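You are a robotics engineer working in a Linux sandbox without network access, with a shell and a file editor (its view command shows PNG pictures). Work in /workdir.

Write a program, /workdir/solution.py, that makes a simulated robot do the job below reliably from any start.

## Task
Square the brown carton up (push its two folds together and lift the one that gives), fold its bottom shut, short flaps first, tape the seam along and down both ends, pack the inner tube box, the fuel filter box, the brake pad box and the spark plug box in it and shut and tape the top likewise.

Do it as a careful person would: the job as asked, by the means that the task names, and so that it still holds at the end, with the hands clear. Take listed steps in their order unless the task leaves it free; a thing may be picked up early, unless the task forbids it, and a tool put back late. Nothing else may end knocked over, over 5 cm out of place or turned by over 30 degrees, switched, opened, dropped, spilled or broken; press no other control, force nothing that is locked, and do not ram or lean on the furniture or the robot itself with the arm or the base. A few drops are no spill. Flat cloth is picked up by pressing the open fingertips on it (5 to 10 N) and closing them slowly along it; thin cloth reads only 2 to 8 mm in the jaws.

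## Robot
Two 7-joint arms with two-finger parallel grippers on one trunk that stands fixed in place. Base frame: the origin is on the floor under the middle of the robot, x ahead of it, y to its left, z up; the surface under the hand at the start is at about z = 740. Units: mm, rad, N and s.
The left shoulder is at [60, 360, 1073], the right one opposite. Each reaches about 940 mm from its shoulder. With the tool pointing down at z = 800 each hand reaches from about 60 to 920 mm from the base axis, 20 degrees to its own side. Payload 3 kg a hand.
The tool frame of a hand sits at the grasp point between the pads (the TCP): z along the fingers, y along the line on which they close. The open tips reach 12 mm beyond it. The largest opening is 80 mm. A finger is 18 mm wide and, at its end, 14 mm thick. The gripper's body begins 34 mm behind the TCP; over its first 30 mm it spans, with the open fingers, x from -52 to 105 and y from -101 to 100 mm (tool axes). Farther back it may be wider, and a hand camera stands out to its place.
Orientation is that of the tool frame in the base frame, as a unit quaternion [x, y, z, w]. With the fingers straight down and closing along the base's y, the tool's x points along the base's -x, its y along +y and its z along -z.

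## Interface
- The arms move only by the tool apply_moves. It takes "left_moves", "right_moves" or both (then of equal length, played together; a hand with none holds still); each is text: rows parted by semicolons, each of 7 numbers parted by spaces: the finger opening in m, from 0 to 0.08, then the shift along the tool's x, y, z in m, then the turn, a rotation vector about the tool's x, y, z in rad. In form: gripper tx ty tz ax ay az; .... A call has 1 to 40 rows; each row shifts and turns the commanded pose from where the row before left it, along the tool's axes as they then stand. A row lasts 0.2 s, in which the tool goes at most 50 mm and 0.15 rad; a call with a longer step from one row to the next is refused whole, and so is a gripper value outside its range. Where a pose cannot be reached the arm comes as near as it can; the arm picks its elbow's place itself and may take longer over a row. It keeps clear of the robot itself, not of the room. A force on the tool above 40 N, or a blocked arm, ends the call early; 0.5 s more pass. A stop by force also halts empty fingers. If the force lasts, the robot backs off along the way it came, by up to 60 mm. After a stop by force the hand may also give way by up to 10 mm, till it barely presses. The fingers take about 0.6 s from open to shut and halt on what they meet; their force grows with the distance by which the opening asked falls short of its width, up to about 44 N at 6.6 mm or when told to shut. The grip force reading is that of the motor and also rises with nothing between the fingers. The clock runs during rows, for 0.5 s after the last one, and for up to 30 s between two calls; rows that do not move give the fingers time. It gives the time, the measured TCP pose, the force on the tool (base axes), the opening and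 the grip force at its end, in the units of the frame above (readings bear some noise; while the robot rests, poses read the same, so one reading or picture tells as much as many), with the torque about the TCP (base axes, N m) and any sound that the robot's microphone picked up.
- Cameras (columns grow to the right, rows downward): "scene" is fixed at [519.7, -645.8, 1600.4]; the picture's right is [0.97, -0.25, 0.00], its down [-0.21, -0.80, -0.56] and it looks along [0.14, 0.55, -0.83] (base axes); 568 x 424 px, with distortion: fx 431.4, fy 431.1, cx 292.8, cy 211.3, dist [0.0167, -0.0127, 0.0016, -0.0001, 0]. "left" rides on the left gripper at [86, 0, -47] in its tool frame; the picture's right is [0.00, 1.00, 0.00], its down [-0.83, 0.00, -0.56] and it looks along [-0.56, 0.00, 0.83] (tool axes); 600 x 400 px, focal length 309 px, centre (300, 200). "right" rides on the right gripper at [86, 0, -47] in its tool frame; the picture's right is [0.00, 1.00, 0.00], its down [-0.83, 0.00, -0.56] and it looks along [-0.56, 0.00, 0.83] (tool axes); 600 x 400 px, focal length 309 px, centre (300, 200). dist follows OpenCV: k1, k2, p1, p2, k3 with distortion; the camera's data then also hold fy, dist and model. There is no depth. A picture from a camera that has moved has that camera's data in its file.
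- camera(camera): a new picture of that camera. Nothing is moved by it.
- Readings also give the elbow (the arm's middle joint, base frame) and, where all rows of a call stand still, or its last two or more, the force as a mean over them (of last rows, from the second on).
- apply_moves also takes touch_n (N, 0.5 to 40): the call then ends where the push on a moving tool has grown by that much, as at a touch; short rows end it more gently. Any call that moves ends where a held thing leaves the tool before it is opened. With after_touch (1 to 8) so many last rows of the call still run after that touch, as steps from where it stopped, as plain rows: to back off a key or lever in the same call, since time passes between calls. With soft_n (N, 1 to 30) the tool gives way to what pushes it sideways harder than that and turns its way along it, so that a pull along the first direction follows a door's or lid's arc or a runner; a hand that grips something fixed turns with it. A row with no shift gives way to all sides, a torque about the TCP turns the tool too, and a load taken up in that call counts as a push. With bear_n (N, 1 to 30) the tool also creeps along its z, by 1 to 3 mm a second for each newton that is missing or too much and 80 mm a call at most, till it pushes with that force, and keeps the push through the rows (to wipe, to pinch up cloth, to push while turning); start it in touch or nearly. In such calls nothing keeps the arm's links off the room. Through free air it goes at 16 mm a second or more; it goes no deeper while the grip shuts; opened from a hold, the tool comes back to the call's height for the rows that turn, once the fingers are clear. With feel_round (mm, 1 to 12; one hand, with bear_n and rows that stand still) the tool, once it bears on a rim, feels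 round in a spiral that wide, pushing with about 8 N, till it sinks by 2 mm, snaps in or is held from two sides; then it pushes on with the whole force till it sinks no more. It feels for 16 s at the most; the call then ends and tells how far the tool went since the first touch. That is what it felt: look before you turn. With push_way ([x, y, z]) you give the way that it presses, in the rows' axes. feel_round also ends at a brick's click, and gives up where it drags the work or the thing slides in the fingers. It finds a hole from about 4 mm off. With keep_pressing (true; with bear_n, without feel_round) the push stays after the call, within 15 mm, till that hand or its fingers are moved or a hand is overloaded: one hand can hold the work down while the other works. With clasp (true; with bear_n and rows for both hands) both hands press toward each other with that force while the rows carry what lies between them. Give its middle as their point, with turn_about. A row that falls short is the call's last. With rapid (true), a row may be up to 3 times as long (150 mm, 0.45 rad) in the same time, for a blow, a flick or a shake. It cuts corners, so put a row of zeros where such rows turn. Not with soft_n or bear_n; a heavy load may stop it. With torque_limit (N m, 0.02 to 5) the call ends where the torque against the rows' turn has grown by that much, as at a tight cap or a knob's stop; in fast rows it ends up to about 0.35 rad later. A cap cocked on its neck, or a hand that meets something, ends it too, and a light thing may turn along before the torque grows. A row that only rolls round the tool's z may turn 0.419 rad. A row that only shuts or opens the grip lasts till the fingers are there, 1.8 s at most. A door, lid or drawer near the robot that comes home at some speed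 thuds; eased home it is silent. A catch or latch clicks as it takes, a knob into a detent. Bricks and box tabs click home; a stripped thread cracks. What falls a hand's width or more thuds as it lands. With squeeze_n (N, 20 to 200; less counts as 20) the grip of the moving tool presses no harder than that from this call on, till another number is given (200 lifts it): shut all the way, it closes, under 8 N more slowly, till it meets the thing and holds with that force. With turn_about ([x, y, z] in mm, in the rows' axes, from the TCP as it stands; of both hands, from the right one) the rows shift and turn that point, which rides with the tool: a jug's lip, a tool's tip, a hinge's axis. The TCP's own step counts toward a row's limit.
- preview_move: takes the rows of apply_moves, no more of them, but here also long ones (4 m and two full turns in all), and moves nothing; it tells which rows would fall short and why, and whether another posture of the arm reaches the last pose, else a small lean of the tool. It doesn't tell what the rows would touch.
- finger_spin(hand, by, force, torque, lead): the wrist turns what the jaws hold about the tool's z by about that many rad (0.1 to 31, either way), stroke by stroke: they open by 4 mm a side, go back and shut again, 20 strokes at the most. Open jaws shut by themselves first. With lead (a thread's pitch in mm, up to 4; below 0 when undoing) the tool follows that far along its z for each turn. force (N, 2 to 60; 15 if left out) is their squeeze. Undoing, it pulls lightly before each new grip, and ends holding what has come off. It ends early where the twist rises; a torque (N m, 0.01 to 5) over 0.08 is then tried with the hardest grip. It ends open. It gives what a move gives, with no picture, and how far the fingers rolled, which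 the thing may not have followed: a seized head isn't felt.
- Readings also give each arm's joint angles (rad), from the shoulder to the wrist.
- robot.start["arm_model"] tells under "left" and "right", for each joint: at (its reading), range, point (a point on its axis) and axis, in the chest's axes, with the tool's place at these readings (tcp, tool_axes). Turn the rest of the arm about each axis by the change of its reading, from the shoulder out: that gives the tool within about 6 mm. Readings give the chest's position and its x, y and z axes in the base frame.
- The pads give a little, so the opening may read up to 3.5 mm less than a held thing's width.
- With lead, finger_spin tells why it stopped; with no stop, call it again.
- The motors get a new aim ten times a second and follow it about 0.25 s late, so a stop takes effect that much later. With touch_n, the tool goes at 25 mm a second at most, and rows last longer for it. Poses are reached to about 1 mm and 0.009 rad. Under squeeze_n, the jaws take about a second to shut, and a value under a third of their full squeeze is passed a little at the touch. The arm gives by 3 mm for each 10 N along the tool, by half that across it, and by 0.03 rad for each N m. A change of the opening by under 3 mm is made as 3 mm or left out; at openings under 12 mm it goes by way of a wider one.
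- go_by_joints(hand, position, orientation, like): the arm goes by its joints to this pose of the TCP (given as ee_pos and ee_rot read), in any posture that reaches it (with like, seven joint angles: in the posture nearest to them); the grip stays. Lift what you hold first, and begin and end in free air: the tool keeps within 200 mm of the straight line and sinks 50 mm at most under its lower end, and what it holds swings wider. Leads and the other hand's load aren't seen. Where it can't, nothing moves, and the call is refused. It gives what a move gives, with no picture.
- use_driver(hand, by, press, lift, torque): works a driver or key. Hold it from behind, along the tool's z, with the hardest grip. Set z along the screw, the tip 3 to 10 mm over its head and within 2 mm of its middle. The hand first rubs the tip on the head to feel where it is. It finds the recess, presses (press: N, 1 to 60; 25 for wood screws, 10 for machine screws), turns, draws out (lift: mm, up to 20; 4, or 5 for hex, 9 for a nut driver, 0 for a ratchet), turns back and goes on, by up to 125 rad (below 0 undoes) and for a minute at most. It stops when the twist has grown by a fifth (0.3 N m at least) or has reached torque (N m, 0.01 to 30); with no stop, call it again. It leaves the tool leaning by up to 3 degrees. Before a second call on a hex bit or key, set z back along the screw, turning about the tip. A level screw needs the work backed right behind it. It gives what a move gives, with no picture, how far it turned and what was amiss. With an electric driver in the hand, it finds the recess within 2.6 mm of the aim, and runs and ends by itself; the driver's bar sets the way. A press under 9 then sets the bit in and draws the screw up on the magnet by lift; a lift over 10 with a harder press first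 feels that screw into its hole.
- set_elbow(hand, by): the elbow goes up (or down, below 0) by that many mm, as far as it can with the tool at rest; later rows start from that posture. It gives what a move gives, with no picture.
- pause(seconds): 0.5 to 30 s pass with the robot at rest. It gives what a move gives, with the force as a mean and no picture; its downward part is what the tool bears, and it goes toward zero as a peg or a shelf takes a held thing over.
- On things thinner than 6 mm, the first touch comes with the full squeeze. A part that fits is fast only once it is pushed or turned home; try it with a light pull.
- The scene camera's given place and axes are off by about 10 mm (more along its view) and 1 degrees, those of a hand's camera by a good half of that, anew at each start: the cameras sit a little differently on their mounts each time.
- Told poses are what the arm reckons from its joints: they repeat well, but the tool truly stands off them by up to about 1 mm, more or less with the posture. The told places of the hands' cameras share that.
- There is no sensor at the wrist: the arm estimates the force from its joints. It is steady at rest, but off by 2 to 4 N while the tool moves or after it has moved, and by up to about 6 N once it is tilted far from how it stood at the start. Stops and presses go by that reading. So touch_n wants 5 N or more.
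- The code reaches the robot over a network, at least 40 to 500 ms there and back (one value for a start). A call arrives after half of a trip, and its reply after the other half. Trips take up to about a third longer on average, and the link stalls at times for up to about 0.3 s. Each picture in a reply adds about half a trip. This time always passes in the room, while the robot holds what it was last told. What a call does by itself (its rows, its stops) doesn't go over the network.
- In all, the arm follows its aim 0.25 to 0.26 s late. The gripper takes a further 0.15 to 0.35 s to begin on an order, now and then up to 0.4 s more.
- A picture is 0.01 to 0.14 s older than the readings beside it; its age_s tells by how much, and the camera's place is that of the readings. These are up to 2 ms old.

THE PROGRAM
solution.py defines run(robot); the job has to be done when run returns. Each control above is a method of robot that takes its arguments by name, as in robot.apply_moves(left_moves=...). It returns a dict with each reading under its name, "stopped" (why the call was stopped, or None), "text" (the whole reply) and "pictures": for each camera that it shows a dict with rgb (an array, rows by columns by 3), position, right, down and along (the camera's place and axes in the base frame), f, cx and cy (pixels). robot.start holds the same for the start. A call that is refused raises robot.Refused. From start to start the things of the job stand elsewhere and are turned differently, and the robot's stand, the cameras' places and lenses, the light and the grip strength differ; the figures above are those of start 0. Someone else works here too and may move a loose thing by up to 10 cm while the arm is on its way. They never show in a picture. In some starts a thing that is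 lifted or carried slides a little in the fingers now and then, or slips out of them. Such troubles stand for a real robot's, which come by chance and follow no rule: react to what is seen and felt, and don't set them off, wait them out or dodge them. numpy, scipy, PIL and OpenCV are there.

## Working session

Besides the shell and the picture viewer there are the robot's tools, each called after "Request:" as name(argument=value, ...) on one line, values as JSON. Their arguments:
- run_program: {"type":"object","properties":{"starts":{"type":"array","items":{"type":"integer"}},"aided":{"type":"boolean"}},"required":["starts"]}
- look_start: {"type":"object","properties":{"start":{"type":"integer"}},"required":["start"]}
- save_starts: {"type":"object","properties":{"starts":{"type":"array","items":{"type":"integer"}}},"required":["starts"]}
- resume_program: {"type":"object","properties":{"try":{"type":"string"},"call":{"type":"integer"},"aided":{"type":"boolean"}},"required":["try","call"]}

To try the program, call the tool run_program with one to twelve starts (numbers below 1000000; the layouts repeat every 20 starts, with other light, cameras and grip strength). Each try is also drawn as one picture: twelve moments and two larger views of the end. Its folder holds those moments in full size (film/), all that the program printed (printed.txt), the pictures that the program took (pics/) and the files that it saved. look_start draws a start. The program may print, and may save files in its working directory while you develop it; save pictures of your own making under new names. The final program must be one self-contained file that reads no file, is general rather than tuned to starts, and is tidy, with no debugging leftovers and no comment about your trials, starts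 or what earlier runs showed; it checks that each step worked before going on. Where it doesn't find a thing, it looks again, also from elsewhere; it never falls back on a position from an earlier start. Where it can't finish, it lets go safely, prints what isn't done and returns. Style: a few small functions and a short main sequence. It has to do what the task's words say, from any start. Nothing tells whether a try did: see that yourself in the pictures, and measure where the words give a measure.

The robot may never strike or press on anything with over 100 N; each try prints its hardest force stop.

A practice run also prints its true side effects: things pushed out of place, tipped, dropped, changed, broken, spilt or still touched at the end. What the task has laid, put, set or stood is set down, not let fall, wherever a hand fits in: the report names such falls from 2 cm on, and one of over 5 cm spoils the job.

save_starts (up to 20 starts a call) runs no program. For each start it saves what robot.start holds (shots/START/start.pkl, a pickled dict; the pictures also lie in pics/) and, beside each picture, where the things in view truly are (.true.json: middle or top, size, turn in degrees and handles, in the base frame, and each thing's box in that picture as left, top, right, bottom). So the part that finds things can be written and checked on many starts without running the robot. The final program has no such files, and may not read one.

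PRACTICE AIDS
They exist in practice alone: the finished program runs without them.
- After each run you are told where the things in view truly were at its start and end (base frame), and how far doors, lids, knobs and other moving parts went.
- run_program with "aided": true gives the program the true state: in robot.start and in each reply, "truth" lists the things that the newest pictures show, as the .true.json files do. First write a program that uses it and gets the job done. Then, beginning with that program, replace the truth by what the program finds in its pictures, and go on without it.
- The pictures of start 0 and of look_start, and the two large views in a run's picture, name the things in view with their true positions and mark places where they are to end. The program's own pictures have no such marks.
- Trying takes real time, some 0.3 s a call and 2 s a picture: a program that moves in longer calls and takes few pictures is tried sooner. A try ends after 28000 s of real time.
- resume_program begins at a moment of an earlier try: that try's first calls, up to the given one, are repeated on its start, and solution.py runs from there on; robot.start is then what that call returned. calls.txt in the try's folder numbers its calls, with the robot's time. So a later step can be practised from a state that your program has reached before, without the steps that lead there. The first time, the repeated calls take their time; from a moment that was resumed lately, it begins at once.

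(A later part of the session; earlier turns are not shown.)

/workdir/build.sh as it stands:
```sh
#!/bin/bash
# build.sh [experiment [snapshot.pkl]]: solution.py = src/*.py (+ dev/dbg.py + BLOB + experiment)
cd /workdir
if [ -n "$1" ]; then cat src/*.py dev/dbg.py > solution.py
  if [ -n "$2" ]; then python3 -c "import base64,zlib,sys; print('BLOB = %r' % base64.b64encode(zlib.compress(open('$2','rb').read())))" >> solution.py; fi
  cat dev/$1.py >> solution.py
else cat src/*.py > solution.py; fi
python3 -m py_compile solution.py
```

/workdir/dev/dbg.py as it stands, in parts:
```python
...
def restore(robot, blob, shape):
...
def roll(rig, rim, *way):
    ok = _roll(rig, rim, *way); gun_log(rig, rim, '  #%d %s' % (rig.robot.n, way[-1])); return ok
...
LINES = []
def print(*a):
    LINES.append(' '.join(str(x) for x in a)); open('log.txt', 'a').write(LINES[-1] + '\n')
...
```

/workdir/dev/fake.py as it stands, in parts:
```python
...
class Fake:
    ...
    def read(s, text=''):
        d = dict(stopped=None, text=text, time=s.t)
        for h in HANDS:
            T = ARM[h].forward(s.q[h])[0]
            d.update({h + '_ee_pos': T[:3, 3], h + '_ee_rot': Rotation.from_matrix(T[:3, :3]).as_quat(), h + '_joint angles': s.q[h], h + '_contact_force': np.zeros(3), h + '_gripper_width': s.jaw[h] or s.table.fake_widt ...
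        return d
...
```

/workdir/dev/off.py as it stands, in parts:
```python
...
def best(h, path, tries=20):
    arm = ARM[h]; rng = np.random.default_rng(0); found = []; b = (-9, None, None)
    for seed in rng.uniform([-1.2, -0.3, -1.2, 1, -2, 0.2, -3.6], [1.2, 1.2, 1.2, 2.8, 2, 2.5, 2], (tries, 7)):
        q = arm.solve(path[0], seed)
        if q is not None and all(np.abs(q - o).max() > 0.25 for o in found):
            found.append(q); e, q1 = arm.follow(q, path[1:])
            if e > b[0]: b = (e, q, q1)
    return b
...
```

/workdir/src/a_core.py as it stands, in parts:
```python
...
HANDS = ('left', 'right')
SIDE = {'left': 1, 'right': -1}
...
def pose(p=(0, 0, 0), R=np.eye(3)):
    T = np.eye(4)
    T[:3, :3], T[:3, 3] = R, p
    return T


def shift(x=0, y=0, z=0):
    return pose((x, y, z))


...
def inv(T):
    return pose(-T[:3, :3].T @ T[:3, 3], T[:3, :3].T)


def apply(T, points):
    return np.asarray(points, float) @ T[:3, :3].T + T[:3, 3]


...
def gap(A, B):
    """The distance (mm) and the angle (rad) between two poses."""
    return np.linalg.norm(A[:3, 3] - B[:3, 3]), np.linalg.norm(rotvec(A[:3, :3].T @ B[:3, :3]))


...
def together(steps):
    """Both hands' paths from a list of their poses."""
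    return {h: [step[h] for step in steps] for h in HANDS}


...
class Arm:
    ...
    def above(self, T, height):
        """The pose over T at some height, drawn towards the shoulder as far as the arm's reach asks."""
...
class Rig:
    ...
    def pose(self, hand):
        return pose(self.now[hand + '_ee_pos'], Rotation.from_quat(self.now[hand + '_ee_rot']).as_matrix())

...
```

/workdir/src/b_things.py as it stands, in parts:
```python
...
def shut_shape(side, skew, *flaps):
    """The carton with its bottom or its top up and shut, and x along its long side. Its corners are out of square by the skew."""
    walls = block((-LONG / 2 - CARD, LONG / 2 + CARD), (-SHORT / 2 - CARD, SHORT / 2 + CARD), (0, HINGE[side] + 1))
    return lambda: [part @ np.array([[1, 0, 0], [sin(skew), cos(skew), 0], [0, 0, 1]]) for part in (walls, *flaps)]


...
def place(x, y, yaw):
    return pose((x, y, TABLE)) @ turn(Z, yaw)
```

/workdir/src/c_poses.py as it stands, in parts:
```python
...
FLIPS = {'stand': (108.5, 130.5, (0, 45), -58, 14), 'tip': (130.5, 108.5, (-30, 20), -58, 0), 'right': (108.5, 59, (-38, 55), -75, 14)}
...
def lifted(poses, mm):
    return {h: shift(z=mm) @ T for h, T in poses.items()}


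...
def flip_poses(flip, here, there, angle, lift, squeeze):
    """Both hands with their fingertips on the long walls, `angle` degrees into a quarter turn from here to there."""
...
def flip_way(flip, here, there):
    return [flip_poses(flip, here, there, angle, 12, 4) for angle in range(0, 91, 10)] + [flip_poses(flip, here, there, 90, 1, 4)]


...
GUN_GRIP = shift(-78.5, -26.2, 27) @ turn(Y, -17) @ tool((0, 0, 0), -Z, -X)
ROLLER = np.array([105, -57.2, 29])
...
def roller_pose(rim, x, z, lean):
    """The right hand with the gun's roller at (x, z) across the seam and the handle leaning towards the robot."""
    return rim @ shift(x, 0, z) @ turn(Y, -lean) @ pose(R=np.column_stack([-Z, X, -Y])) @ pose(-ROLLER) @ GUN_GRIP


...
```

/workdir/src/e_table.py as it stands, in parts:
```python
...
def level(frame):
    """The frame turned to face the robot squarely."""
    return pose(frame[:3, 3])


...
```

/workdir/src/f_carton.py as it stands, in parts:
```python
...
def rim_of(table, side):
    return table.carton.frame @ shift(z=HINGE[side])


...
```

Request:
run_program(starts=[12,17,38,4], aided=true)

```text
start 12: the program ran to its end; ended at 277 s after 142 calls; force stops 0; side effects: none; picture: runs/083_start12/film.png
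truly, at the start (base frame, mm): brown carton middle [626.0, -163.0, 742.0], turned -88.0 degrees; inner tube box middle [749.0, 35.0, 762.0], turned 157.0 degrees; brown carton inside top [577.0, -165.0, 818.0], turned -88.0 degrees; fuel filter box middle [789.0, 131.0, 760.0], turned 7.0 degrees; brake pad box middle [557.0, 145.0, 751.0], turned -106.0 degrees; spark plug box middle [561.0, 24.0, 753.0], turned 146.0 degrees; brown carton back bottom flap middle [537.0, -316.0, 751.0], turned to 0.0 degrees (shut 90.0, open 0.0); brown carton right bottom flap middle [542.0, -346.0, 744.0], turned to -0.0 degrees (shut 90.0, open 0.0); brown carton back wall middle [631.0, -313.0, 751.0], turned to 178.0 degrees (shut 90.0, open 0.0); brown carton right wall middle [632.0, -344.0, 744.0], turned to 2.0 degrees (shut 90.0, open 0.0); brown carton front bottom flap middle [532.0, -167.0, 742.0], turned to 0.0 degrees (shut 90.0, open 0.0); brown carton back top flap middle [725.0, -310.0, 751.0], turned to 0.0 degrees (shut 90.0, open 0.0); brown carton right top flap middle [722.0, -340.0, 744.0], turned to -0.0 degrees (shut 90.0, open 0.0); brown carton left bottom flap middle [535.0, -136.0, 748.0], turned to 0.0 degrees (shut 90.0, open 0.0); brown carton left wall middle [625.0, -133.0, 748.0], turned to 2.0 degrees (shut 90.0, open 0.0); blue tape gun middle [673.0, -565.0, 769.0], turned 20.0 degrees
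truly, at the end (base frame, mm): brown carton middle [521.0, -126.0, 871.0], turned -149.0 degrees; inner tube box middle [749.0, 35.0, 762.0], turned 157.0 degrees; brown carton inside top [560.0, -192.0, 921.0], turned -149.0 degrees; fuel filter box middle [789.0, 131.0, 760.0], turned 7.0 degrees; spark plug box middle [561.0, 24.0, 753.0], turned 146.0 degrees; brown carton front bottom flap middle [540.0, -159.0, 927.0], turned to 90.3 degrees (shut 90.0, open 0.0); brown carton back bottom flap middle [574.0, -229.0, 927.0], turned to 90.2 degrees (shut 90.0, open 0.0); brown carton back wall middle [594.0, -261.0, 871.0], turned to 92.6 degrees (shut 90.0, open 0.0); brown carton left bottom flap middle [615.0, -157.0, 923.0], turned to 90.0 degrees (shut 90.0, open 0.0); brown carton right bottom flap middle [499.0, -230.0, 923.0], turned to 90.0 degrees (shut 90.0, open 0.0); brown carton left wall middle [649.0, -139.0, 871.0], turned to 87.4 degrees (shut 90.0, open 0.0); brown carton right wall middle [465.0, -249.0, 871.0], turned to 87.4 degrees (shut 90.0, open 0.0); blue tape gun middle [675.0, -566.0, 769.0], turned 21.0 degrees; brown carton front top flap middle [521.0, -127.0, 778.0], turned to 1.6 degrees (shut 90.0, open 0.0); brown carton back top flap middle [593.0, -261.0, 778.0], turned to 1.2 degrees (shut 90.0, open 0.0); brown carton left top flap middle [649.0, -139.0, 782.0], turned to 0.0 degrees (shut 90.0, open 0.0)
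truly, parts that move: brown carton back bottom flap turns from 90 (shut) to 0 (open) degrees: 0 at the start, -54.6 to 90.3 on the way, 90.2 at the end; brown carton right bottom flap turns from 90 (shut) to 0 (open) degrees: -0 at the start, -0 to 90.5 on the way, 90 at the end; brown carton back wall turns from 90 (shut) to 0 (open) degrees: 178 at the start, 53.8 to 178 on the way, 92.6 at the end; brown carton right wall turns from 90 (shut) to 0 (open) degrees: 2 at the start, 2 to 126.2 on the way, 87.4 at the end; brown carton front bottom flap turns from 90 (shut) to 0 (open) degrees: 0 at the start, -54.7 to 90.3 on the way, 90.3 at the end; brown carton back top flap turns from 90 (shut) to 0 (open) degrees: 0 at the start, -0.3 to 3.4 on the way, 1.2 at the end; brown carton right top flap turns from 90 (shut) to 0 (open) degrees: -0 at the start, -0 to -0 on the way, 0 at the end; brown carton left bottom flap turns from 90 (shut) to 0 (open) degrees: 0 at the start, 0 to 90.5 on the way, 90 at the end
   #107 t=219 heard: thud / stopped in row 18 (right hand): the held thing left the tool; the commanded pose is now the measured one
The tape gun: stopped in row 18 (right hand): the held thing left the tool; the commanded pose is now the measured one.
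Not done: the left arm does not reach.
end t=277 bbf=90 fbf=90 ftf=2 lbf=90 lw=87 rbf=90

start 17: the program ran to its end; ended at 373 s after 176 calls; force stops 0; side effects: none; picture: runs/083_start17/film.png
truly, at the start (base frame, mm): brown carton middle [626.0, -211.0, 742.0], turned -115.0 degrees; inner tube box middle [744.0, 17.0, 762.0], turned -138.0 degrees; brown carton inside top [582.0, -189.0, 818.0], turned -115.0 degrees; fuel filter box middle [727.0, 128.0, 760.0], turned -89.0 degrees; brake pad box middle [518.0, 109.0, 751.0], turned -81.0 degrees; spark plug box middle [623.0, 77.0, 753.0], turned 177.0 degrees; brown carton back wall middle [562.0, -346.0, 751.0], turned to 178.0 degrees (shut 90.0, open 0.0); brown carton back top flap middle [647.0, -386.0, 751.0], turned to 0.0 degrees (shut 90.0, open 0.0); brown carton back bottom flap middle [477.0, -306.0, 751.0], turned to 0.0 degrees (shut 90.0, open 0.0); blue tape gun middle [677.0, -539.0, 769.0], turned 32.0 degrees; brown carton front top flap middle [711.0, -251.0, 742.0], turned to 0.0 degrees (shut 90.0, open 0.0); brown carton left wall middle [639.0, -183.0, 748.0], turned to 2.0 degrees (shut 90.0, open 0.0); brown carton left top flap middle [720.0, -222.0, 748.0], turned to 0.0 degrees (shut 90.0, open 0.0); brown carton front bottom flap middle [542.0, -170.0, 742.0], turned to 0.0 degrees (shut 90.0, open 0.0); brown carton left bottom flap middle [558.0, -145.0, 748.0], turned to 0.0 degrees (shut 90.0, open 0.0)
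truly, at the end (base frame, mm): brown carton middle [521.0, -116.0, 871.0], turned -150.0 degrees; inner tube box middle [744.0, 17.0, 762.0], turned -138.0 degrees; brown carton inside top [559.0, -183.0, 921.0], turned -150.0 degrees; fuel filter box middle [727.0, 128.0, 760.0], turned -89.0 degrees; brake pad box middle [518.0, 109.0, 751.0], turned -81.0 degrees; spark plug box middle [623.0, 77.0, 753.0], turned 177.0 degrees; brown carton front bottom flap middle [540.0, -149.0, 927.0], turned to 90.3 degrees (shut 90.0, open 0.0); brown carton back bottom flap middle [573.0, -219.0, 927.0], turned to 90.3 degrees (shut 90.0, open 0.0); brown carton left bottom flap middle [615.0, -148.0, 923.0], turned to 90.0 degrees (shut 90.0, open 0.0); brown carton back wall middle [592.0, -252.0, 871.0], turned to 92.6 degrees (shut 90.0, open 0.0); brown carton right bottom flap middle [498.0, -220.0, 923.0], turned to 90.0 degrees (shut 90.0, open 0.0); brown carton left wall middle [649.0, -131.0, 871.0], turned to 87.4 degrees (shut 90.0, open 0.0); brown carton right wall middle [464.0, -238.0, 871.0], turned to 87.4 degrees (shut 90.0, open 0.0); blue tape gun middle [680.0, -539.0, 769.0], turned 33.0 degrees; brown carton front top flap middle [521.0, -117.0, 778.0], turned to 1.7 degrees (shut 90.0, open 0.0); brown carton back top flap middle [592.0, -252.0, 778.0], turned to 1.2 degrees (shut 90.0, open 0.0)
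truly, parts that move: brown carton back wall turns from 90 (shut) to 0 (open) degrees: 178 at the start, 55.9 to 178 on the way, 92.6 at the end; brown carton back top flap turns from 90 (shut) to 0 (open) degrees: 0 at the start, 0 to 3.1 on the way, 1.2 at the end; brown carton back bottom flap turns from 90 (shut) to 0 (open) degrees: 0 at the start, -54.8 to 90.3 on the way, 90.3 at the end; brown carton front top flap turns from 90 (shut) to 0 (open) degrees: 0 at the start, -0.3 to 2.3 on the way, 1.7 at the end; brown carton left wall turns from 90 (shut) to 0 (open) degrees: 2 at the start, 2 to 124.1 on the way, 87.4 at the end; brown carton left top flap turns from 90 (shut) to 0 (open) degrees: 0 at the start, 0 to 0 on the way, 0 at the end; brown carton front bottom flap turns from 90 (shut) to 0 (open) degrees: 0 at the start, -54.1 to 90.3 on the way, 90.3 at the end; brown carton left bottom flap turns from 90 (shut) to 0 (open) degrees: 0 at the start, 0 to 90 on the way, 90 at the end
Taping the bottom: the tape has not been laid in one piece.
Not done: the left arm does not reach.
end t=373 bbf=90 fbf=90 ftf=2 lbf=90 lw=87 rbf=90

start 38: the program ran to its end; ended at 802 s after 395 calls; force stops 0; side effects: none; picture: runs/083_start38/film.png
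truly, at the start (base frame, mm): brown carton middle [615.0, -247.0, 742.0], turned -108.0 degrees; inner tube box middle [657.0, -48.0, 762.0], turned 0.0 degrees; brown carton inside top [568.0, -231.0, 818.0], turned -108.0 degrees; fuel filter box middle [575.0, 87.0, 760.0], turned -90.0 degrees; brake pad box middle [457.0, 29.0, 751.0], turned -13.0 degrees; spark plug box middle [536.0, -63.0, 753.0], turned -166.0 degrees; brown carton back bottom flap middle [479.0, -360.0, 751.0], turned to 0.0 degrees (shut 90.0, open 0.0); brown carton back wall middle [568.0, -389.0, 751.0], turned to 178.0 degrees (shut 90.0, open 0.0); brown carton right bottom flap middle [473.0, -390.0, 744.0], turned to -0.0 degrees (shut 90.0, open 0.0); brown carton back top flap middle [657.0, -418.0, 751.0], turned to 0.0 degrees (shut 90.0, open 0.0); brown carton front bottom flap middle [526.0, -217.0, 742.0], turned to 0.0 degrees (shut 90.0, open 0.0); brown carton left bottom flap middle [539.0, -190.0, 748.0], turned to 0.0 degrees (shut 90.0, open 0.0); brown carton left wall middle [624.0, -218.0, 748.0], turned to 2.0 degrees (shut 90.0, open 0.0); blue tape gun middle [602.0, -592.0, 769.0], turned -2.0 degrees; brown carton front top flap middle [704.0, -276.0, 742.0], turned to 0.0 degrees (shut 90.0, open 0.0); brown carton left top flap middle [710.0, -246.0, 748.0], turned to 0.0 degrees (shut 90.0, open 0.0)
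truly, at the end (base frame, mm): brown carton middle [470.0, -173.0, 797.0], turned 21.0 degrees; brown carton back top flap middle [518.0, -279.0, 853.0], turned to 90.3 degrees (shut 90.0, open 0.0); brown carton front top flap middle [484.0, -209.0, 853.0], turned to 90.3 degrees (shut 90.0, open 0.0); brown carton back wall middle [531.0, -314.0, 797.0], turned to 92.6 degrees (shut 90.0, open 0.0); blue tape gun middle [607.0, -600.0, 769.0], turned -2.0 degrees; brown carton right top flap middle [565.0, -221.0, 849.0], turned to 90.0 degrees (shut 90.0, open 0.0); brown carton left top flap middle [436.0, -267.0, 849.0], turned to 90.0 degrees (shut 90.0, open 0.0); brown carton left wall middle [401.0, -283.0, 797.0], turned to 87.4 degrees (shut 90.0, open 0.0); brown carton right wall middle [600.0, -205.0, 797.0], turned to 87.4 degrees (shut 90.0, open 0.0); brown carton front bottom flap middle [484.0, -209.0, 742.0], turned to 90.0 degrees (shut 90.0, open 0.0); leaflet middle [898.0, -241.0, 873.0], turned -86.0 degrees
truly, parts that move: brown carton back bottom flap turns from 90 (shut) to 0 (open) degrees: 0 at the start, -56 to 90.3 on the way, 90 at the end; brown carton back wall turns from 90 (shut) to 0 (open) degrees: 178 at the start, 53.6 to 178 on the way, 92.6 at the end; brown carton right bottom flap turns from 90 (shut) to 0 (open) degrees: -0 at the start, -0 to 90 on the way, 89.7 at the end; brown carton back top flap turns from 90 (shut) to 0 (open) degrees: 0 at the start, -85.1 to 90.3 on the way, 90.3 at the end; brown carton front bottom flap turns from 90 (shut) to 0 (open) degrees: 0 at the start, -54.5 to 90.3 on the way, 90 at the end; brown carton left bottom flap turns from 90 (shut) to 0 (open) degrees: 0 at the start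, 0 to 90 on the way, 89.7 at the end; brown carton left wall turns from 90 (shut) to 0 (open) degrees: 2 at the start, 2 to 126.4 on the way, 87.4 at the end; brown carton front top flap turns from 90 (shut) to 0 (open) degrees: 0 at the start, -86.5 to 90.3 on the way, 90.3 at the end
Taping the bottom: the tape has not been laid in one piece.
Taping the bottom: the tape has not been laid in one piece.
   #193 t=388 heard: thud / stopped in row 19 (right hand): the held thing left the tool; the commanded pose is now the measured one
The tape gun: stopped in row 19 (right hand): the held thing left the tool; the commanded pose is now the measured one.
end t=802 btf=90 fbf=90 ftf=90 ltf=90 lw=87 rtf=90

start 4: the program ran to its end; ended at 320 s after 162 calls; force stops 0; side effects: none; picture: runs/083_start4/film.png
truly, at the start (base frame, mm): brown carton middle [601.0, -184.0, 742.0], turned -85.0 degrees; inner tube box middle [624.0, 131.0, 762.0], turned -30.0 degrees; brown carton inside top [552.0, -189.0, 818.0], turned -85.0 degrees; fuel filter box middle [740.0, 121.0, 760.0], turned -82.0 degrees; brake pad box middle [500.0, 89.0, 751.0], turned 144.0 degrees; spark plug box middle [480.0, -20.0, 753.0], turned 87.0 degrees; brown carton back bottom flap middle [522.0, -342.0, 751.0], turned to 0.0 degrees (shut 90.0, open 0.0); brown carton back wall middle [615.0, -334.0, 751.0], turned to 178.0 degrees (shut 90.0, open 0.0); brown carton right bottom flap middle [529.0, -372.0, 744.0], turned to -0.0 degrees (shut 90.0, open 0.0); brown carton right wall middle [618.0, -364.0, 744.0], turned to 2.0 degrees (shut 90.0, open 0.0); brown carton back top flap middle [709.0, -325.0, 751.0], turned to 0.0 degrees (shut 90.0, open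 0.0); brown carton front bottom flap middle [508.0, -193.0, 742.0], turned to 0.0 degrees (shut 90.0, open 0.0); brown carton right top flap middle [708.0, -355.0, 744.0], turned to -0.0 degrees (shut 90.0, open 0.0); brown carton left bottom flap middle [509.0, -163.0, 748.0], turned to 0.0 degrees (shut 90.0, open 0.0); brown carton left wall middle [598.0, -154.0, 748.0], turned to 2.0 degrees (shut 90.0, open 0.0); brown carton front top flap middle [694.0, -175.0, 742.0], turned to 0.0 degrees (shut 90.0, open 0.0)
truly, at the end (base frame, mm): brown carton middle [522.0, -121.0, 871.0], turned -150.0 degrees; inner tube box middle [624.0, 131.0, 762.0], turned -30.0 degrees; brown carton inside top [561.0, -188.0, 921.0], turned -150.0 degrees; fuel filter box middle [740.0, 121.0, 760.0], turned -82.0 degrees; brake pad box middle [500.0, 89.0, 751.0], turned 144.0 degrees; spark plug box middle [480.0, -20.0, 753.0], turned 87.0 degrees; brown carton front bottom flap middle [541.0, -154.0, 927.0], turned to 90.3 degrees (shut 90.0, open 0.0); brown carton back bottom flap middle [574.0, -225.0, 927.0], turned to 90.3 degrees (shut 90.0, open 0.0); brown carton back wall middle [593.0, -258.0, 871.0], turned to 92.6 degrees (shut 90.0, open 0.0); brown carton left bottom flap middle [617.0, -154.0, 923.0], turned to 90.0 degrees (shut 90.0, open 0.0); brown carton right bottom flap middle [499.0, -225.0, 923.0], turned to 90.0 degrees (shut 90.0, open 0.0); brown carton left wall middle [650.0, -136.0, 871.0], turned to 87.4 degrees (shut 90.0, open 0.0); brown carton right wall middle [465.0, -243.0, 871.0], turned to 87.4 degrees (shut 90.0, open 0.0); brown carton front top flap middle [523.0, -122.0, 778.0], turned to 1.8 degrees (shut 90.0, open 0.0);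 brown carton back top flap middle [593.0, -257.0, 778.0], turned to 1.2 degrees (shut 90.0, open 0.0); blue tape gun middle [766.0, -566.0, 769.0], turned -5.0 degrees
truly, parts that move: brown carton back bottom flap turns from 90 (shut) to 0 (open) degrees: 0 at the start, -54.7 to 90.3 on the way, 90.3 at the end; brown carton back wall turns from 90 (shut) to 0 (open) degrees: 178 at the start, 58 to 178 on the way, 92.6 at the end; brown carton right bottom flap turns from 90 (shut) to 0 (open) degrees: -0 at the start, -0 to 90 on the way, 90 at the end; brown carton right wall turns from 90 (shut) to 0 (open) degrees: 2 at the start, 2 to 122 on the way, 87.4 at the end; brown carton back top flap turns from 90 (shut) to 0 (open) degrees: 0 at the start, -0.1 to 2.5 on the way, 1.2 at the end; brown carton front bottom flap turns from 90 (shut) to 0 (open) degrees: 0 at the start, -55.8 to 90.3 on the way, 90.3 at the end; brown carton right top flap turns from 90 (shut) to 0 (open) degrees: -0 at the start, -0 to -0 on the way, 0 at the end; brown carton left bottom flap turns from 90 (shut) to 0 (open) degrees: 0 at the start, 0 to 90 on the way, 90 at the end
Taping the bottom: the tape has not been laid in one piece.
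Not done: the left arm does not reach.
end t=320 bbf=90 fbf=90 ftf=2 lbf=90 lw=87 rbf=90
```

```bash
cd /workdir; for s in 17 4; do echo "--- $s"; sed -n '/== crease_short_flaps bottom/,$p' runs/083_start$s/log.txt | grep -v 'heard: ' | cut -c1-170; done; echo --- 38;  sed -n '/== crease_short_flaps bottom/,/== flip tip/p' runs/083_start38/log.txt | grep -v 'heard: [rs]' | cut -c1-170
```

```text
--- 17
== crease_short_flaps bottom done at call 71 t=154
== fold_long_flaps bottom done at call 84 t=187
  #90 t=199 see carton True 0.94 was [ 555.6 -201.8   24.7] is [ 556.7 -186.9   28.9] true [ 557.5 -191.5 -152. ] bbf=90 btf=3 fbf=90 lbf=90 lw=87 rbf=90
== hold_shut bottom done at call 90 t=199
  #92 t=204 see tape True 0.81 was [ 703.6 -511.7   32.1] is [ 703.  -512.9   32.1] true [ 677. -539.   32.   29.    0.] 
== take_gun  done at call 96 t=212
  #98 (111, -30, 6) tw 1.4 piv -0.6 c[-0.2  1.8  1. ] w22.4 [ 4.4 -1.3 -5. ] 89 3 90 [ 1.8 73.1]  rip 
  #100 (50, 8, 0) tw -0.9 piv -0.3 c[1.1 0.2 0.7] w22.1 [ 2.8 -2.4  8.1] 90 3 90 [ 1.8 73.1]  snap, rip wh72
Taping the bottom: the tape has not been laid in one piece.
  #109 t=239 see tape True 0.81 was [ 703.  -512.9   32.1] is [ 703.8 -513.2   32.4] true [ 678. -540.   32.   29.    0.] 
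== bring_gun_home  done at call 109 t=239
  #117 t=254 see carton True 0.73 was [ 556.7 -186.9   28.9] is [ 554.6 -187.2   32.9    4.6   46.4   55.1   45.8] true [ 554.  -186.5 -152. ] bbf=90 fbf=90 ftf=2 lbf=90 
  #126 t=276 see carton True 0.93 was [ 554.6 -187.2   32.9] is [ 556.7 -183.9   29.4] true [ 554.5 -187.5 -152. ] bbf=90 fbf=90 lbf=90 lw=87 rbf=90
== hold_shut bottom done at call 126 t=276
  #128 t=280 see tape True 0.80 was [ 703.8 -513.2   32.4] is [ 704.1 -513.3   32.4] true [ 678. -540.   32.   29.    0.] 
== take_gun  done at call 132 t=288
  #134 (111, -30, 6) tw 0.2 piv 0.2 c[ 1.6  1.3 -0.6] w22.1 [ 4.8 -1.3 -5.8] 90 2 90 1 [ 1.2 74.9]  hh79
  #136 (135, -52.0, 6) tw -0.2 piv 0.2 c[ 3.   0.4 -1.7] w22.1 [ 0.4 -1.1 -3.2] 90 2 90 1 [ 1.2 74.9]  
  #138 (106, -30, 6) tw 1.4 piv 0.2 c[ 1.3  1.4 -0.8] w22.6 [ 5.  -1.5 -4.6] 90 1 90 1 [ 1.2 74.9]  rip hh74
  #140 (50, 8, 0) tw -1.0 piv 0.2 c[ 2.2 -0.2 -0.5] w22.1 [ 4.5 -0.7 13.3] 90 1 90 1 [ 1.2 74.9]  rip, rip wh70
  #144 (-90, 9, 54) tw 1.1 piv 0.5 c[ 1.8  1.  -1.5] w22.6 [ 3.9 -1.3  1.4] 90 90 1 [ 0.7 74.1]  rip, rip, rip, rip 
  #146 (-130, -12, 54) tw -1.4 piv -0.1 c[ 2.8 -0.6 -0.1] w22.2 [ 1.5 -2.4 -2.2] 90 90 1 [ 0.7 74.1]  rip 
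  #148 (-113, -34, 54) tw -5.1 piv -1.3 c[ 4.  -3.6  0.3] w23.0 [-1.7 -1.6 -2.1] 90 90 1 [ 1.5 73.6]  rip, rip 
  #150 (-113, -52.0, 54) tw -4.5 piv -1.3 c[ 4.3 -2.7  0.6] w23.2 [-2.9 -0.8 -0.9] 90 90 1 [ 1.5 73.6]  
  #152 (-113, -52.0, 38) tw -4.5 piv -1.0 c[ 4.6 -3.1 -0. ] w23.4 [-6.8 -2.3 -1.1] 90 90 1 [ 2.4 73.1]  snap 
  #154 (-70, 80, 10) tw -1.4 piv -0.8 c[ 4.1 -0.5  0.1] w22.1 [ 0.7 -1.8 -4. ] 90 90 1 [ 2.4 73.1]  
== tape_seam bottom done at call 155 t=336
  #162 t=349 see tape True 0.81 was [ 704.1 -513.3   32.4] is [ 706.3 -511.7   33. ] true [ 680. -539.   33.   29.    0.] 
== bring_gun_home  done at call 162 t=349
  #170 t=365 see carton True 0.94 was [ 556.7 -183.9   29.4] is [ 556.1 -184.4   34.5] true [ 556.5 -184.5 -150. ] bbf=90 fbf=90 ftf=2 lbf=90 lw=87 rbf=90
Not done: the left arm does not reach.
end t=373 bbf=90 fbf=90 ftf=2 lbf=90 lw=87 rbf=90
--- 4
== crease_short_flaps bottom done at call 61 t=127
== fold_long_flaps bottom done at call 74 t=156
  #80 t=167 see carton True 0.94 was [ 559.  -201.3   26.4] is [ 558.3 -192.6   29. ] true [ 557.5 -196.5 -153. ] bbf=90 btf=2 fbf=90 lbf=90 lw=87 rbf=90
== hold_shut bottom done at call 80 t=167
  #82 t=173 see tape True 0.83 was [ 804.  -553.1   -5.8] is [ 803.1 -555.4   -5.8] true [ 765. -559.   -6.   29.    0.] 
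== take_gun  done at call 86 t=180
  #88 (111, -30, 6) tw 0.8 piv 0.6 c[ 1.7  1.3 -1.4] w22.2 [ 5.2 -0.3 -2.5] 90 2 90 [ 1.8 74. ]  rip hh77
  #90 (50, 8, 0) tw -0.6 piv 0.6 c[ 2.  -0.  -1.4] w21.9 [ 2.4  0.4 11. ] 90 2 90 [ 1.8 74. ]  snap, rip, rip wh72
Taping the bottom: the tape has not been laid in one piece.
  #99 t=203 see tape True 0.86 was [ 803.1 -555.4   -5.8] is [ 804.8 -557.2   -5.5] true [ 766. -561.   -6.   29.    0.] 
== bring_gun_home  done at call 99 t=203
  #107 t=219 see carton True 0.71 was [ 558.3 -192.6   29. ] is [ 556.3 -192.7   33.2    4.6   55.    22.2   47.2] true [ 555.  -192.5 -152. ] bbf=90 fbf=90 ftf=2 lbf=90 
  #116 t=237 see carton True 0.94 was [ 556.3 -192.7   33.2] is [ 557.  -190.2   30.2] true [ 555.5 -193.5 -152. ] bbf=90 fbf=90 lbf=90 lw=87 rbf=90
== hold_shut bottom done at call 116 t=237
  #118 t=242 see tape True 0.87 was [ 804.8 -557.2   -5.5] is [ 804.6 -556.9   -5.5] true [ 766. -561.   -6.   29.    0.] 
== take_gun  done at call 122 t=250
  #124 (111, -30, 6) tw 0.7 piv -0.1 c[1.8 1.3 0. ] w22.2 [ 5.  -0.7 -2.5] 90 1 90 [ 3.  74.9]  rip hh78
  #126 (50, 8, 0) tw -0.4 piv -0.2 c[2.7 0.2 0.3] w21.9 [ 3.7 -0.1 18.8] 90 1 90 [ 3.9 74.4]  rip, rip wh70
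  #130 (-90, 9, 54) tw 1.3 piv 0.3 c[ 1.1  1.6 -0.4] w22.5 [1.4 1.5 4.2] 90 90 0 [ 3.4 73.5]  rip, rip, rip, rip 
  #132 (-130, -12, 54) tw -2.0 piv -0.2 c[ 2.8 -1.2  0.2] w22.2 [ 0.1 -0.1 -0.4] 90 90 0 [ 3.4 73.5]  rip 
  #134 (-113, -34, 54) tw -3.4 piv -0.8 c[ 3.4 -2.6  0.1] w22.8 [-3.9  1.6  0.9] 90 90 1 [ 5.1 72.5]  rip 
  #136 (-113, -52.0, 54) tw -3.5 piv -0.8 c[ 3.1 -2.7  0.8] w22.8 [-5.3  2.8  1.1] 90 90 1 [ 5.1 72.5]  
  #138 (-113, -52.0, 38) tw -3.8 piv -1.0 c[ 3.2 -2.6  0.3] w22.8 [-5.6  0.6  2.4] 90 90 1 [ 5.6 73.4]  snap 
  #140 (-70, 80, 10) tw -0.5 piv -0.8 c[ 2.7 -0.1  0.5] w21.9 [-0.3  0.7 -2.5] 90 90 1 [ 5.6 73.4]  
== tape_seam bottom done at call 141 t=286
  #148 t=298 see tape True 0.89 was [ 804.6 -556.9   -5.5] is [ 804.7 -561.4   -5. ] true [ 766. -566.   -5.   29.    0.] 
== bring_gun_home  done at call 148 t=298
  #156 t=314 see carton True 0.93 was [ 557.  -190.2   30.2] is [ 559.2 -189.9   34.8] true [ 557.5 -189.5 -150. ] bbf=90 fbf=90 ftf=2 lbf=90 lw=87 rbf=90
Not done: the left arm does not reach.
end t=320 bbf=90 fbf=90 ftf=2 lbf=90 lw=87 rbf=90
--- 38
== crease_short_flaps bottom done at call 73 t=145
== fold_long_flaps bottom done at call 84 t=173
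  #90 t=184 see carton True 0.95 was [ 504.9 -245.    24.5] is [ 508.2 -233.8   26.1] true [ 508.5 -236.5 -155. ] bbf=90 btf=2 fbf=90 lbf=90 lw=87 rbf=90
== hold_shut bottom done at call 90 t=184
  #94 t=191 see tape True 0.81 was [ 638.  -585.3   -2.3] is [ 636.9 -585.9   -2.2] true [ 602. -592.   -2.   29.    0.] 
== take_gun  done at call 98 t=198
  #102 (111, -30, 6) tw 1.0 piv 0.1 c[ 5.1  1.5 -1.1] w22.5 [ 3.4 -4.6 -6. ] 90 90 -0 [ 2.7 74.2]  rip wf77
  #104 (50, 8, 0) tw -0.7 piv -0.2 c[ 5.6  0.5 -0.6] w22.0 [ 2.  -3.2 17.9] 90 90 -0 [ 3.1 75.1]  snap, rip, rip wh74
Taping the bottom: the tape has not been laid in one piece.
  #113 t=225 see tape True 0.82 was [ 636.9 -585.9   -2.2] is [ 640.1 -588.7   -2.1] true [ 604. -595.   -2.   29.    0.] 
== bring_gun_home  done at call 113 t=225
  #121 t=240 see carton True 0.75 was [ 508.2 -233.8   26.1] is [ 507.5 -233.    25.7    2.3   52.4   95.2   46.9] true [ 506.  -231.5 -155. ] bbf=90 fbf=90 ftf=2 lbf=90 
  #130 t=259 see carton True 0.95 was [ 507.5 -233.    25.7] is [ 505.2 -231.    26. ] true [ 506.5 -233.5 -155. ] bbf=90 fbf=90 lbf=90 lw=87 rbf=90
== hold_shut bottom done at call 130 t=259
  #132 t=264 see tape True 0.82 was [ 640.1 -588.7   -2.1] is [ 640.1 -588.9   -2.1] true [ 604. -595.   -2.   29.    0.] 
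== take_gun  done at call 136 t=272
  #138 (111, -30, 6) tw 0.9 piv -0.3 c[ 4.1  1.8 -0.2] w22.3 [ 5.1 -4.3 -6.8] 90 90 1 [ 4.9 74.4]  rip hh78
  #140 (50, 8, 0) tw -0.9 piv 0.3 c[ 4.8  0.3 -0.3] w22.0 [ 2.8 -3.1 15.7] 90 90 1 [ 4.  74.8]  snap, rip, rip wh73
Taping the bottom: the tape has not been laid in one piece.
  #149 t=297 see tape True 0.82 was [ 640.1 -588.9   -2.1] is [ 641.9 -588.8   -1.8] true [ 606. -595.   -2.   29.    0.] 
== bring_gun_home  done at call 149 t=297
  #157 t=312 see carton True 0.68 was [ 505.2 -231.    26. ] is [ 506.5 -231.6   25.6    1.6   55.   382.5   84.8] true [ 504. -229. -155.] bbf=90 fbf=90 ftf=2 lbf=90 lw=
  #166 t=329 see carton True 0.95 was [ 506.5 -231.6   25.6] is [ 502.4 -229.1   26.5] true [ 504.5 -229.5 -155. ] bbf=90 fbf=90 lbf=90 lw=87 rbf=90
== hold_shut bottom done at call 166 t=329
  #168 t=335 see tape True 0.81 was [ 641.9 -588.8   -1.8] is [ 642.  -589.    -1.7] true [ 606. -595.   -2.   29.    0.] 
== take_gun  done at call 172 t=342
  #174 (111, -30, 6) tw 1.8 piv -1.0 c[2.  2.2 1.2] w22.9 [ 2.7 -4.5 -5.6] 90 90 1 [ 6.7 74.9]  rip, rip hh72
  #176 (50, 8, 0) tw -1.0 piv -0.6 c[4.2 0.7 1.4] w22.0 [ 2.2 -3.7 14. ] 90 90 2 [ 6.7 74.9]  rip, rip wh66
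  #180 (-90, 9, 54) tw 1.9 piv -0.4 c[2.9 1.8 1. ] w22.7 [ 0.3 -4.1  0.5] 90 90 2 [ 6.7 74.9]  rip, rip, rip, rip, rip 
  #182 (-130, -12, 54) tw -2.4 piv -0.3 c[ 4.  -1.7  1. ] w22.3 [-0.3 -3.4 -4.5] 90 90 1 [ 6.7 74.9]  
  #184 (-113, -34, 54) tw -2.3 piv -0.8 c[ 3.8 -1.7  1.2] w22.3 [-3.2 -4.  -3.4] 90 90 2 [ 6.7 74.9]  rip 
  #186 (-113, -52.0, 54) tw -2.5 piv -0.7 c[ 3.8 -1.7  1.2] w22.3 [-4.5 -3.6 -3.3] 90 90 2 [ 7.6 74.5]  
  #188 (-113, -52.0, 38) tw -2.8 piv -1.0 c[ 4.5 -1.2  1.5] w22.7 [-4.5 -3.7 -4.3] 90 90 2 [ 7.2 75.8]  snap 
  #190 (-70, 80, 10) tw -1.6 piv -0.6 c[4.9 0.1 1. ] w22.1 [-0.5 -3.4 -6.5] 90 90 2 [ 7.2 75.8]  
== tape_seam bottom done at call 191 t=381
   #193 t=388 heard: thud / stopped in row 19 (right hand): the held thing left the tool; the commanded pose is now the measured one
The tape gun: stopped in row 19 (right hand): the held thing left the tool; the commanded pose is now the measured one.
  #204 t=411 see tape True 0.80 was [ 583.7 -649.8  -55.4] is [ 582.7 -648.9  -55.5] true [ 556. -623.  -56.   29.    0.] 
== take_gun  done at call 208 t=419
  #214 t=428 see tape True 0.82 was [ 642.  -589.    -1.7] is [ 642.6 -590.6   -1.6] true [ 607. -597.   -2.   29.    0.] 
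== bring_gun_home  done at call 214 t=428
  #222 t=444 see carton True 0.91 was [ 502.4 -229.1   26.5] is [ 507.1 -231.1   26.2] true [ 505.5 -229.  -154. ] bbf=90 fbf=90 ftf=2 lbf=90 lw=87 rbf=90
  #240 t=486 see carton True 0.92 was [ 500.  -241.2    0. ] is [ 498.5 -233.2   -1.5   -3.5] true None bbf=90 fbf=90 lbf=90 rbf=90
== flip tip done at call 240 t=486
```

```bash
cd /workdir; cat > dev/e19.py <<'EOF'
def run(robot):
    side = 'bottom'; rig, table = restore(robot, BLOB, shut_shape(side, 2))
    rim = rim_of(table, side); rig.aim['right'] = roller_pose(rim, 111, -30, 6); print(gap(rig.aim['right'], rig.pose('right')))
    way = [(111, -30, 6), (111, -22, 6), (111, -14, 6), (111, -6, 6), (111, 2, 6), (111, 10, 5), (111, 18, 4), (100, 18, 0), (96, 15, 0), (92, 11, 0), (88, 8, 0), (80, 8, 0), (70, 8, 0)]
    for a, b in zip(way, way[1:]):
        roll(rig, rim, a, b); print('     roller', apply(inv(rim) @ rig.pose('right') @ inv(GUN_GRIP), ROLLER))
    builtins.print('\n'.join(l for l in LINES if 'heard' not in l))
EOF
./build.sh e19 runs/083_start4/snap_86.pkl; sed -n 86,92p runs/083_start4/calls.txt
```

```text
86 180.4 s apply_moves
87 185.4 s apply_moves
88 187.4 s apply_moves
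89 187.5 s camera
90 191.3 s apply_moves
91 191.4 s camera
92 192.7 s apply_moves
```

Request:
resume_program(try="083_start4", call=88, aided=true)

```text
start 4: the program ran to its end; ended at 201 s after 24 calls; force stops 0; side effects: pc carton back bottom is still touched; pc carton front bottom is still touched; pc gun is still touched; picture: runs/084_start4/film.png
truly, at the start (base frame, mm): brown carton middle [601.0, -184.0, 742.0], turned -85.0 degrees; inner tube box middle [624.0, 131.0, 762.0], turned -30.0 degrees; brown carton inside top [552.0, -189.0, 818.0], turned -85.0 degrees; fuel filter box middle [740.0, 121.0, 760.0], turned -82.0 degrees; brake pad box middle [500.0, 89.0, 751.0], turned 144.0 degrees; spark plug box middle [480.0, -20.0, 753.0], turned 87.0 degrees; brown carton back bottom flap middle [522.0, -342.0, 751.0], turned to 0.0 degrees (shut 90.0, open 0.0); brown carton back wall middle [615.0, -334.0, 751.0], turned to 178.0 degrees (shut 90.0, open 0.0); brown carton right bottom flap middle [529.0, -372.0, 744.0], turned to -0.0 degrees (shut 90.0, open 0.0); brown carton right wall middle [618.0, -364.0, 744.0], turned to 2.0 degrees (shut 90.0, open 0.0); brown carton back top flap middle [709.0, -325.0, 751.0], turned to 0.0 degrees (shut 90.0, open 0.0); brown carton front bottom flap middle [508.0, -193.0, 742.0], turned to 0.0 degrees (shut 90.0, open 0.0); brown carton right top flap middle [708.0, -355.0, 744.0], turned to -0.0 degrees (shut 90.0, open 0.0); brown carton left bottom flap middle [509.0, -163.0, 748.0], turned to 0.0 degrees (shut 90.0, open 0.0); brown carton left wall middle [598.0, -154.0, 748.0], turned to 2.0 degrees (shut 90.0, open 0.0); brown carton front top flap middle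 [694.0, -175.0, 742.0], turned to 0.0 degrees (shut 90.0, open 0.0)
truly, at the end (base frame, mm): brown carton middle [524.0, -126.0, 871.0], turned -152.0 degrees; inner tube box middle [624.0, 131.0, 762.0], turned -30.0 degrees; brown carton inside top [560.0, -194.0, 921.0], turned -152.0 degrees; fuel filter box middle [740.0, 121.0, 760.0], turned -82.0 degrees; brake pad box middle [500.0, 89.0, 751.0], turned 144.0 degrees; spark plug box middle [480.0, -20.0, 753.0], turned 87.0 degrees; brown carton right bottom flap middle [497.0, -229.0, 923.0], turned to 90.0 degrees (shut 90.0, open 0.0); brown carton back bottom flap middle [572.0, -232.0, 927.0], turned to 90.3 degrees (shut 90.0, open 0.0); blue tape gun middle [662.0, -135.0, 1082.0], turned 172.0 degrees; brown carton front bottom flap middle [542.0, -160.0, 927.0], turned to 90.3 degrees (shut 90.0, open 0.0); brown carton right wall middle [462.0, -246.0, 871.0], turned to 87.4 degrees (shut 90.0, open 0.0); brown carton back wall middle [590.0, -266.0, 871.0], turned to 92.6 degrees (shut 90.0, open 0.0); brown carton left bottom flap middle [617.0, -163.0, 923.0], turned to 90.0 degrees (shut 90.0, open 0.0); brown carton right top flap middle [462.0, -245.0, 782.0], turned to 0.0 degrees (shut 90.0, open 0.0); brown carton left wall middle [652.0, -147.0, 871.0], turned to 87.4 degrees (shut 90.0, open 0.0); brown carton back top flap middle [589.0, -264.0, 778.0], turned to 2.1 degrees (shut 90.0, open 0.0)
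truly, parts that move: brown carton back bottom flap turns from 90 (shut) to 0 (open) degrees: 0 at the start, -54.7 to 90.3 on the way, 90.3 at the end; brown carton back wall turns from 90 (shut) to 0 (open) degrees: 178 at the start, 58 to 178 on the way, 92.6 at the end; brown carton right bottom flap turns from 90 (shut) to 0 (open) degrees: -0 at the start, -0 to 90 on the way, 90 at the end; brown carton right wall turns from 90 (shut) to 0 (open) degrees: 2 at the start, 2 to 122 on the way, 87.4 at the end; brown carton back top flap turns from 90 (shut) to 0 (open) degrees: 0 at the start, -0.1 to 2.5 on the way, 2.1 at the end; brown carton front bottom flap turns from 90 (shut) to 0 (open) degrees: 0 at the start, -55.8 to 90.3 on the way, 90.3 at the end; brown carton right top flap turns from 90 (shut) to 0 (open) degrees: -0 at the start, -0 to -0 on the way, 0 at the end; brown carton left bottom flap turns from 90 (shut) to 0 (open) degrees: 0 at the start, 0 to 90 on the way, 90 at the end
(np.float64(2.035714131342802), np.float64(0.022421070964483578))
  #1 (111, -22, 6) tw 0.6 piv 0.1 c[ 1.2  0.6 -0.6] w22.2 [ 4.5 -0.2 -3.2] 90 2 90 [ 1.8 74. ]  
     roller [116.8  -0.1 -21.3]
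  #3 (111, -14, 6) tw 0.5 piv 0.1 c[ 1.1  0.9 -0.5] w22.2 [ 5.4  1.3 -1.6] 90 2 90 [ 1.8 74. ]  rip 
     roller [116.6  -0.2 -12.4]
  #5 (111, -6, 6) tw 0.5 piv 0.0 c[ 1.5  1.2 -0.9] w22.2 [ 5.6  1.5 -3.3] 90 2 90 [ 1.8 74. ]  
     roller [116.4  -0.6  -5.2]
  #7 (111, 2, 6) tw 0.5 piv 0.9 c[ 1.3  0.9 -1.5] w22.2 [2.9 0.8 0.4] 90 2 90 [ 1.8 74. ]  
     roller [115.1  -0.6   2.9]
  #9 (111, 10, 5) tw -0.4 piv 0.4 c[ 2.3  0.6 -1. ] w21.9 [ 0.7 -0.6 -0.5] 90 2 90 [ 1.8 74. ]  
     roller [112.6  -1.6  10.9]
  #11 (111, 18, 4) tw -0.5 piv -0.0 c[ 1.8 -0.1 -0.7] w21.9 [ 0.9  1.4 -1.4] 90 2 90 [ 1.8 74. ]  
     roller [111.6   0.3  18.3]
  #13 (100, 18, 0) tw -0.5 piv 0.3 c[ 2.3 -0.1 -1.1] w21.9 [ 0.2  1.2 -1.1] 90 2 90 [ 1.8 74. ]  
     roller [100.3  -0.3  18.9]
  #15 (96, 15, 0) tw -0.6 piv 0.3 c[ 2.4  0.2 -0.5] w21.9 [-0.2  0.  -1.2] 90 2 90 [ 1.8 74. ]  
     roller [96.  -0.5 15.9]
  #17 (92, 11, 0) tw -0.4 piv 0.3 c[ 2.1  0.2 -1.1] w21.9 [1.4 1.7 5.1] 90 2 90 [ 1.8 74. ]  rip 
     roller [91.9  0.  13.7]
  #19 (88, 8, 0) tw -0.7 piv -0.1 c[ 2.2 -0.3 -0.8] w21.9 [ 3.7  1.7 11.2] 90 2 90 [ 1.8 74. ]  
     roller [88.8 -0.5 13.8]
  #21 (80, 8, 0) tw -0.4 piv 0.3 c[ 2.  -0.4 -0.8] w21.9 [ 3.   0.1 12.6] 90 2 90 [ 1.8 74. ]  
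     roller [80.9 -0.5 13.6]
  #23 (70, 8, 0) tw -0.6 piv -0.0 c[ 2.  -0.1 -0.6] w21.9 [ 3.5  0.8 12.2] 90 2 90 [ 2.3 74.9]  rip 
     roller [70.  -0.6 13.7]
```

```bash
cd /workdir; cat > dev/t13.py <<'EOF'
__name__ = 'x'; exec(open('/workdir/dev/off.py').read())
import sys
def flip_ease(name, here, there):
    near = flip_poses(name, here, there, 0, 0, -6)
    wide = {h: here @ shift(y=SIDE[h] * 22) @ inv(here) @ T for h, T in near.items()}
    P = together([lifted(wide, 100), wide] + flip_way(name, here, there))
    return [best(h, [ARM[h].above(P[h][0], 300)] + P[h], 14)[0] for h in HANDS]
for sp in ((550, -201), (500, -241), (590, -164)):
    spot = place(*sp, 20)
    for f in ((130.5, 108.5, (-30, 20), -58, 0), (130.5, 108.5, (-30, 20), -45, 0), (130.5, 108.5, (-30, 20), -70, 0), (130.5, 108.5, (-10, 20), -58, 0), (130.5, 108.5, (-30, 20), -58, 10)):
        FLIPS['tip'] = f
        print(sp, f[2:], ' | '.join('%d: %.2f %.2f' % (yaw, *flip_ease('tip', place(sp[0] + 7, sp[1] + 13, yaw), level(spot))) for yaw in (20, 26, 32, 38)))
EOF
python3 dev/t13.py
```

```text
(550, -201) ((-30, 20), -58, 0) 20: 0.41 0.86 | 26: 0.22 0.85 | 32: -9.00 0.77 | 38: -9.00 0.64
(550, -201) ((-30, 20), -45, 0) 20: 0.44 0.87 | 26: 0.21 0.85 | 32: -9.00 0.73 | 38: -9.00 0.66
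(550, -201) ((-30, 20), -70, 0) 20: 0.41 0.93 | 26: 0.22 0.85 | 32: -9.00 0.75 | 38: -9.00 0.63
(550, -201) ((-10, 20), -58, 0) 20: 0.47 0.84 | 26: 0.25 0.81 | 32: -9.00 0.73 | 38: -9.00 0.57
(550, -201) ((-30, 20), -58, 10) 20: 0.05 0.95 | 26: -9.00 0.95 | 32: -9.00 0.87 | 38: -9.00 0.82
(500, -241) ((-30, 20), -58, 0) 20: 0.24 0.86 | 26: -9.00 0.87 | 32: -9.00 0.86 | 38: -9.00 0.77
(500, -241) ((-30, 20), -45, 0) 20: 0.27 0.86 | 26: 0.01 0.86 | 32: -9.00 0.84 | 38: -9.00 0.78
(500, -241) ((-30, 20), -70, 0) 20: 0.26 0.87 | 26: 0.06 0.87 | 32: -9.00 0.86 | 38: -9.00 0.80
(500, -241) ((-10, 20), -58, 0) 20: 0.30 0.87 | 26: 0.01 0.87 | 32: -9.00 0.80 | 38: -9.00 0.73
(500, -241) ((-30, 20), -58, 10) 20: -9.00 0.86 | 26: -9.00 0.87 | 32: -9.00 0.88 | 38: -9.00 0.88
(590, -164) ((-30, 20), -58, 0) 20: 0.60 0.85 | 26: 0.40 0.77 | 32: 0.16 0.65 | 38: -9.00 0.44
(590, -164) ((-30, 20), -45, 0) 20: 0.58 0.82 | 26: 0.36 0.74 | 32: 0.00 0.67 | 38: -9.00 0.42
(590, -164) ((-30, 20), -70, 0) 20: 0.62 0.83 | 26: 0.36 0.77 | 32: 0.02 0.65 | 38: -9.00 0.42
(590, -164) ((-10, 20), -58, 0) 20: 0.61 0.79 | 26: 0.08 0.72 | 32: 0.22 0.57 | 38: -9.00 0.29
(590, -164) ((-30, 20), -58, 10) 20: 0.06 0.94 | 26: 0.00 0.86 | 32: -9.00 0.80 | 38: -9.00 0.69
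```

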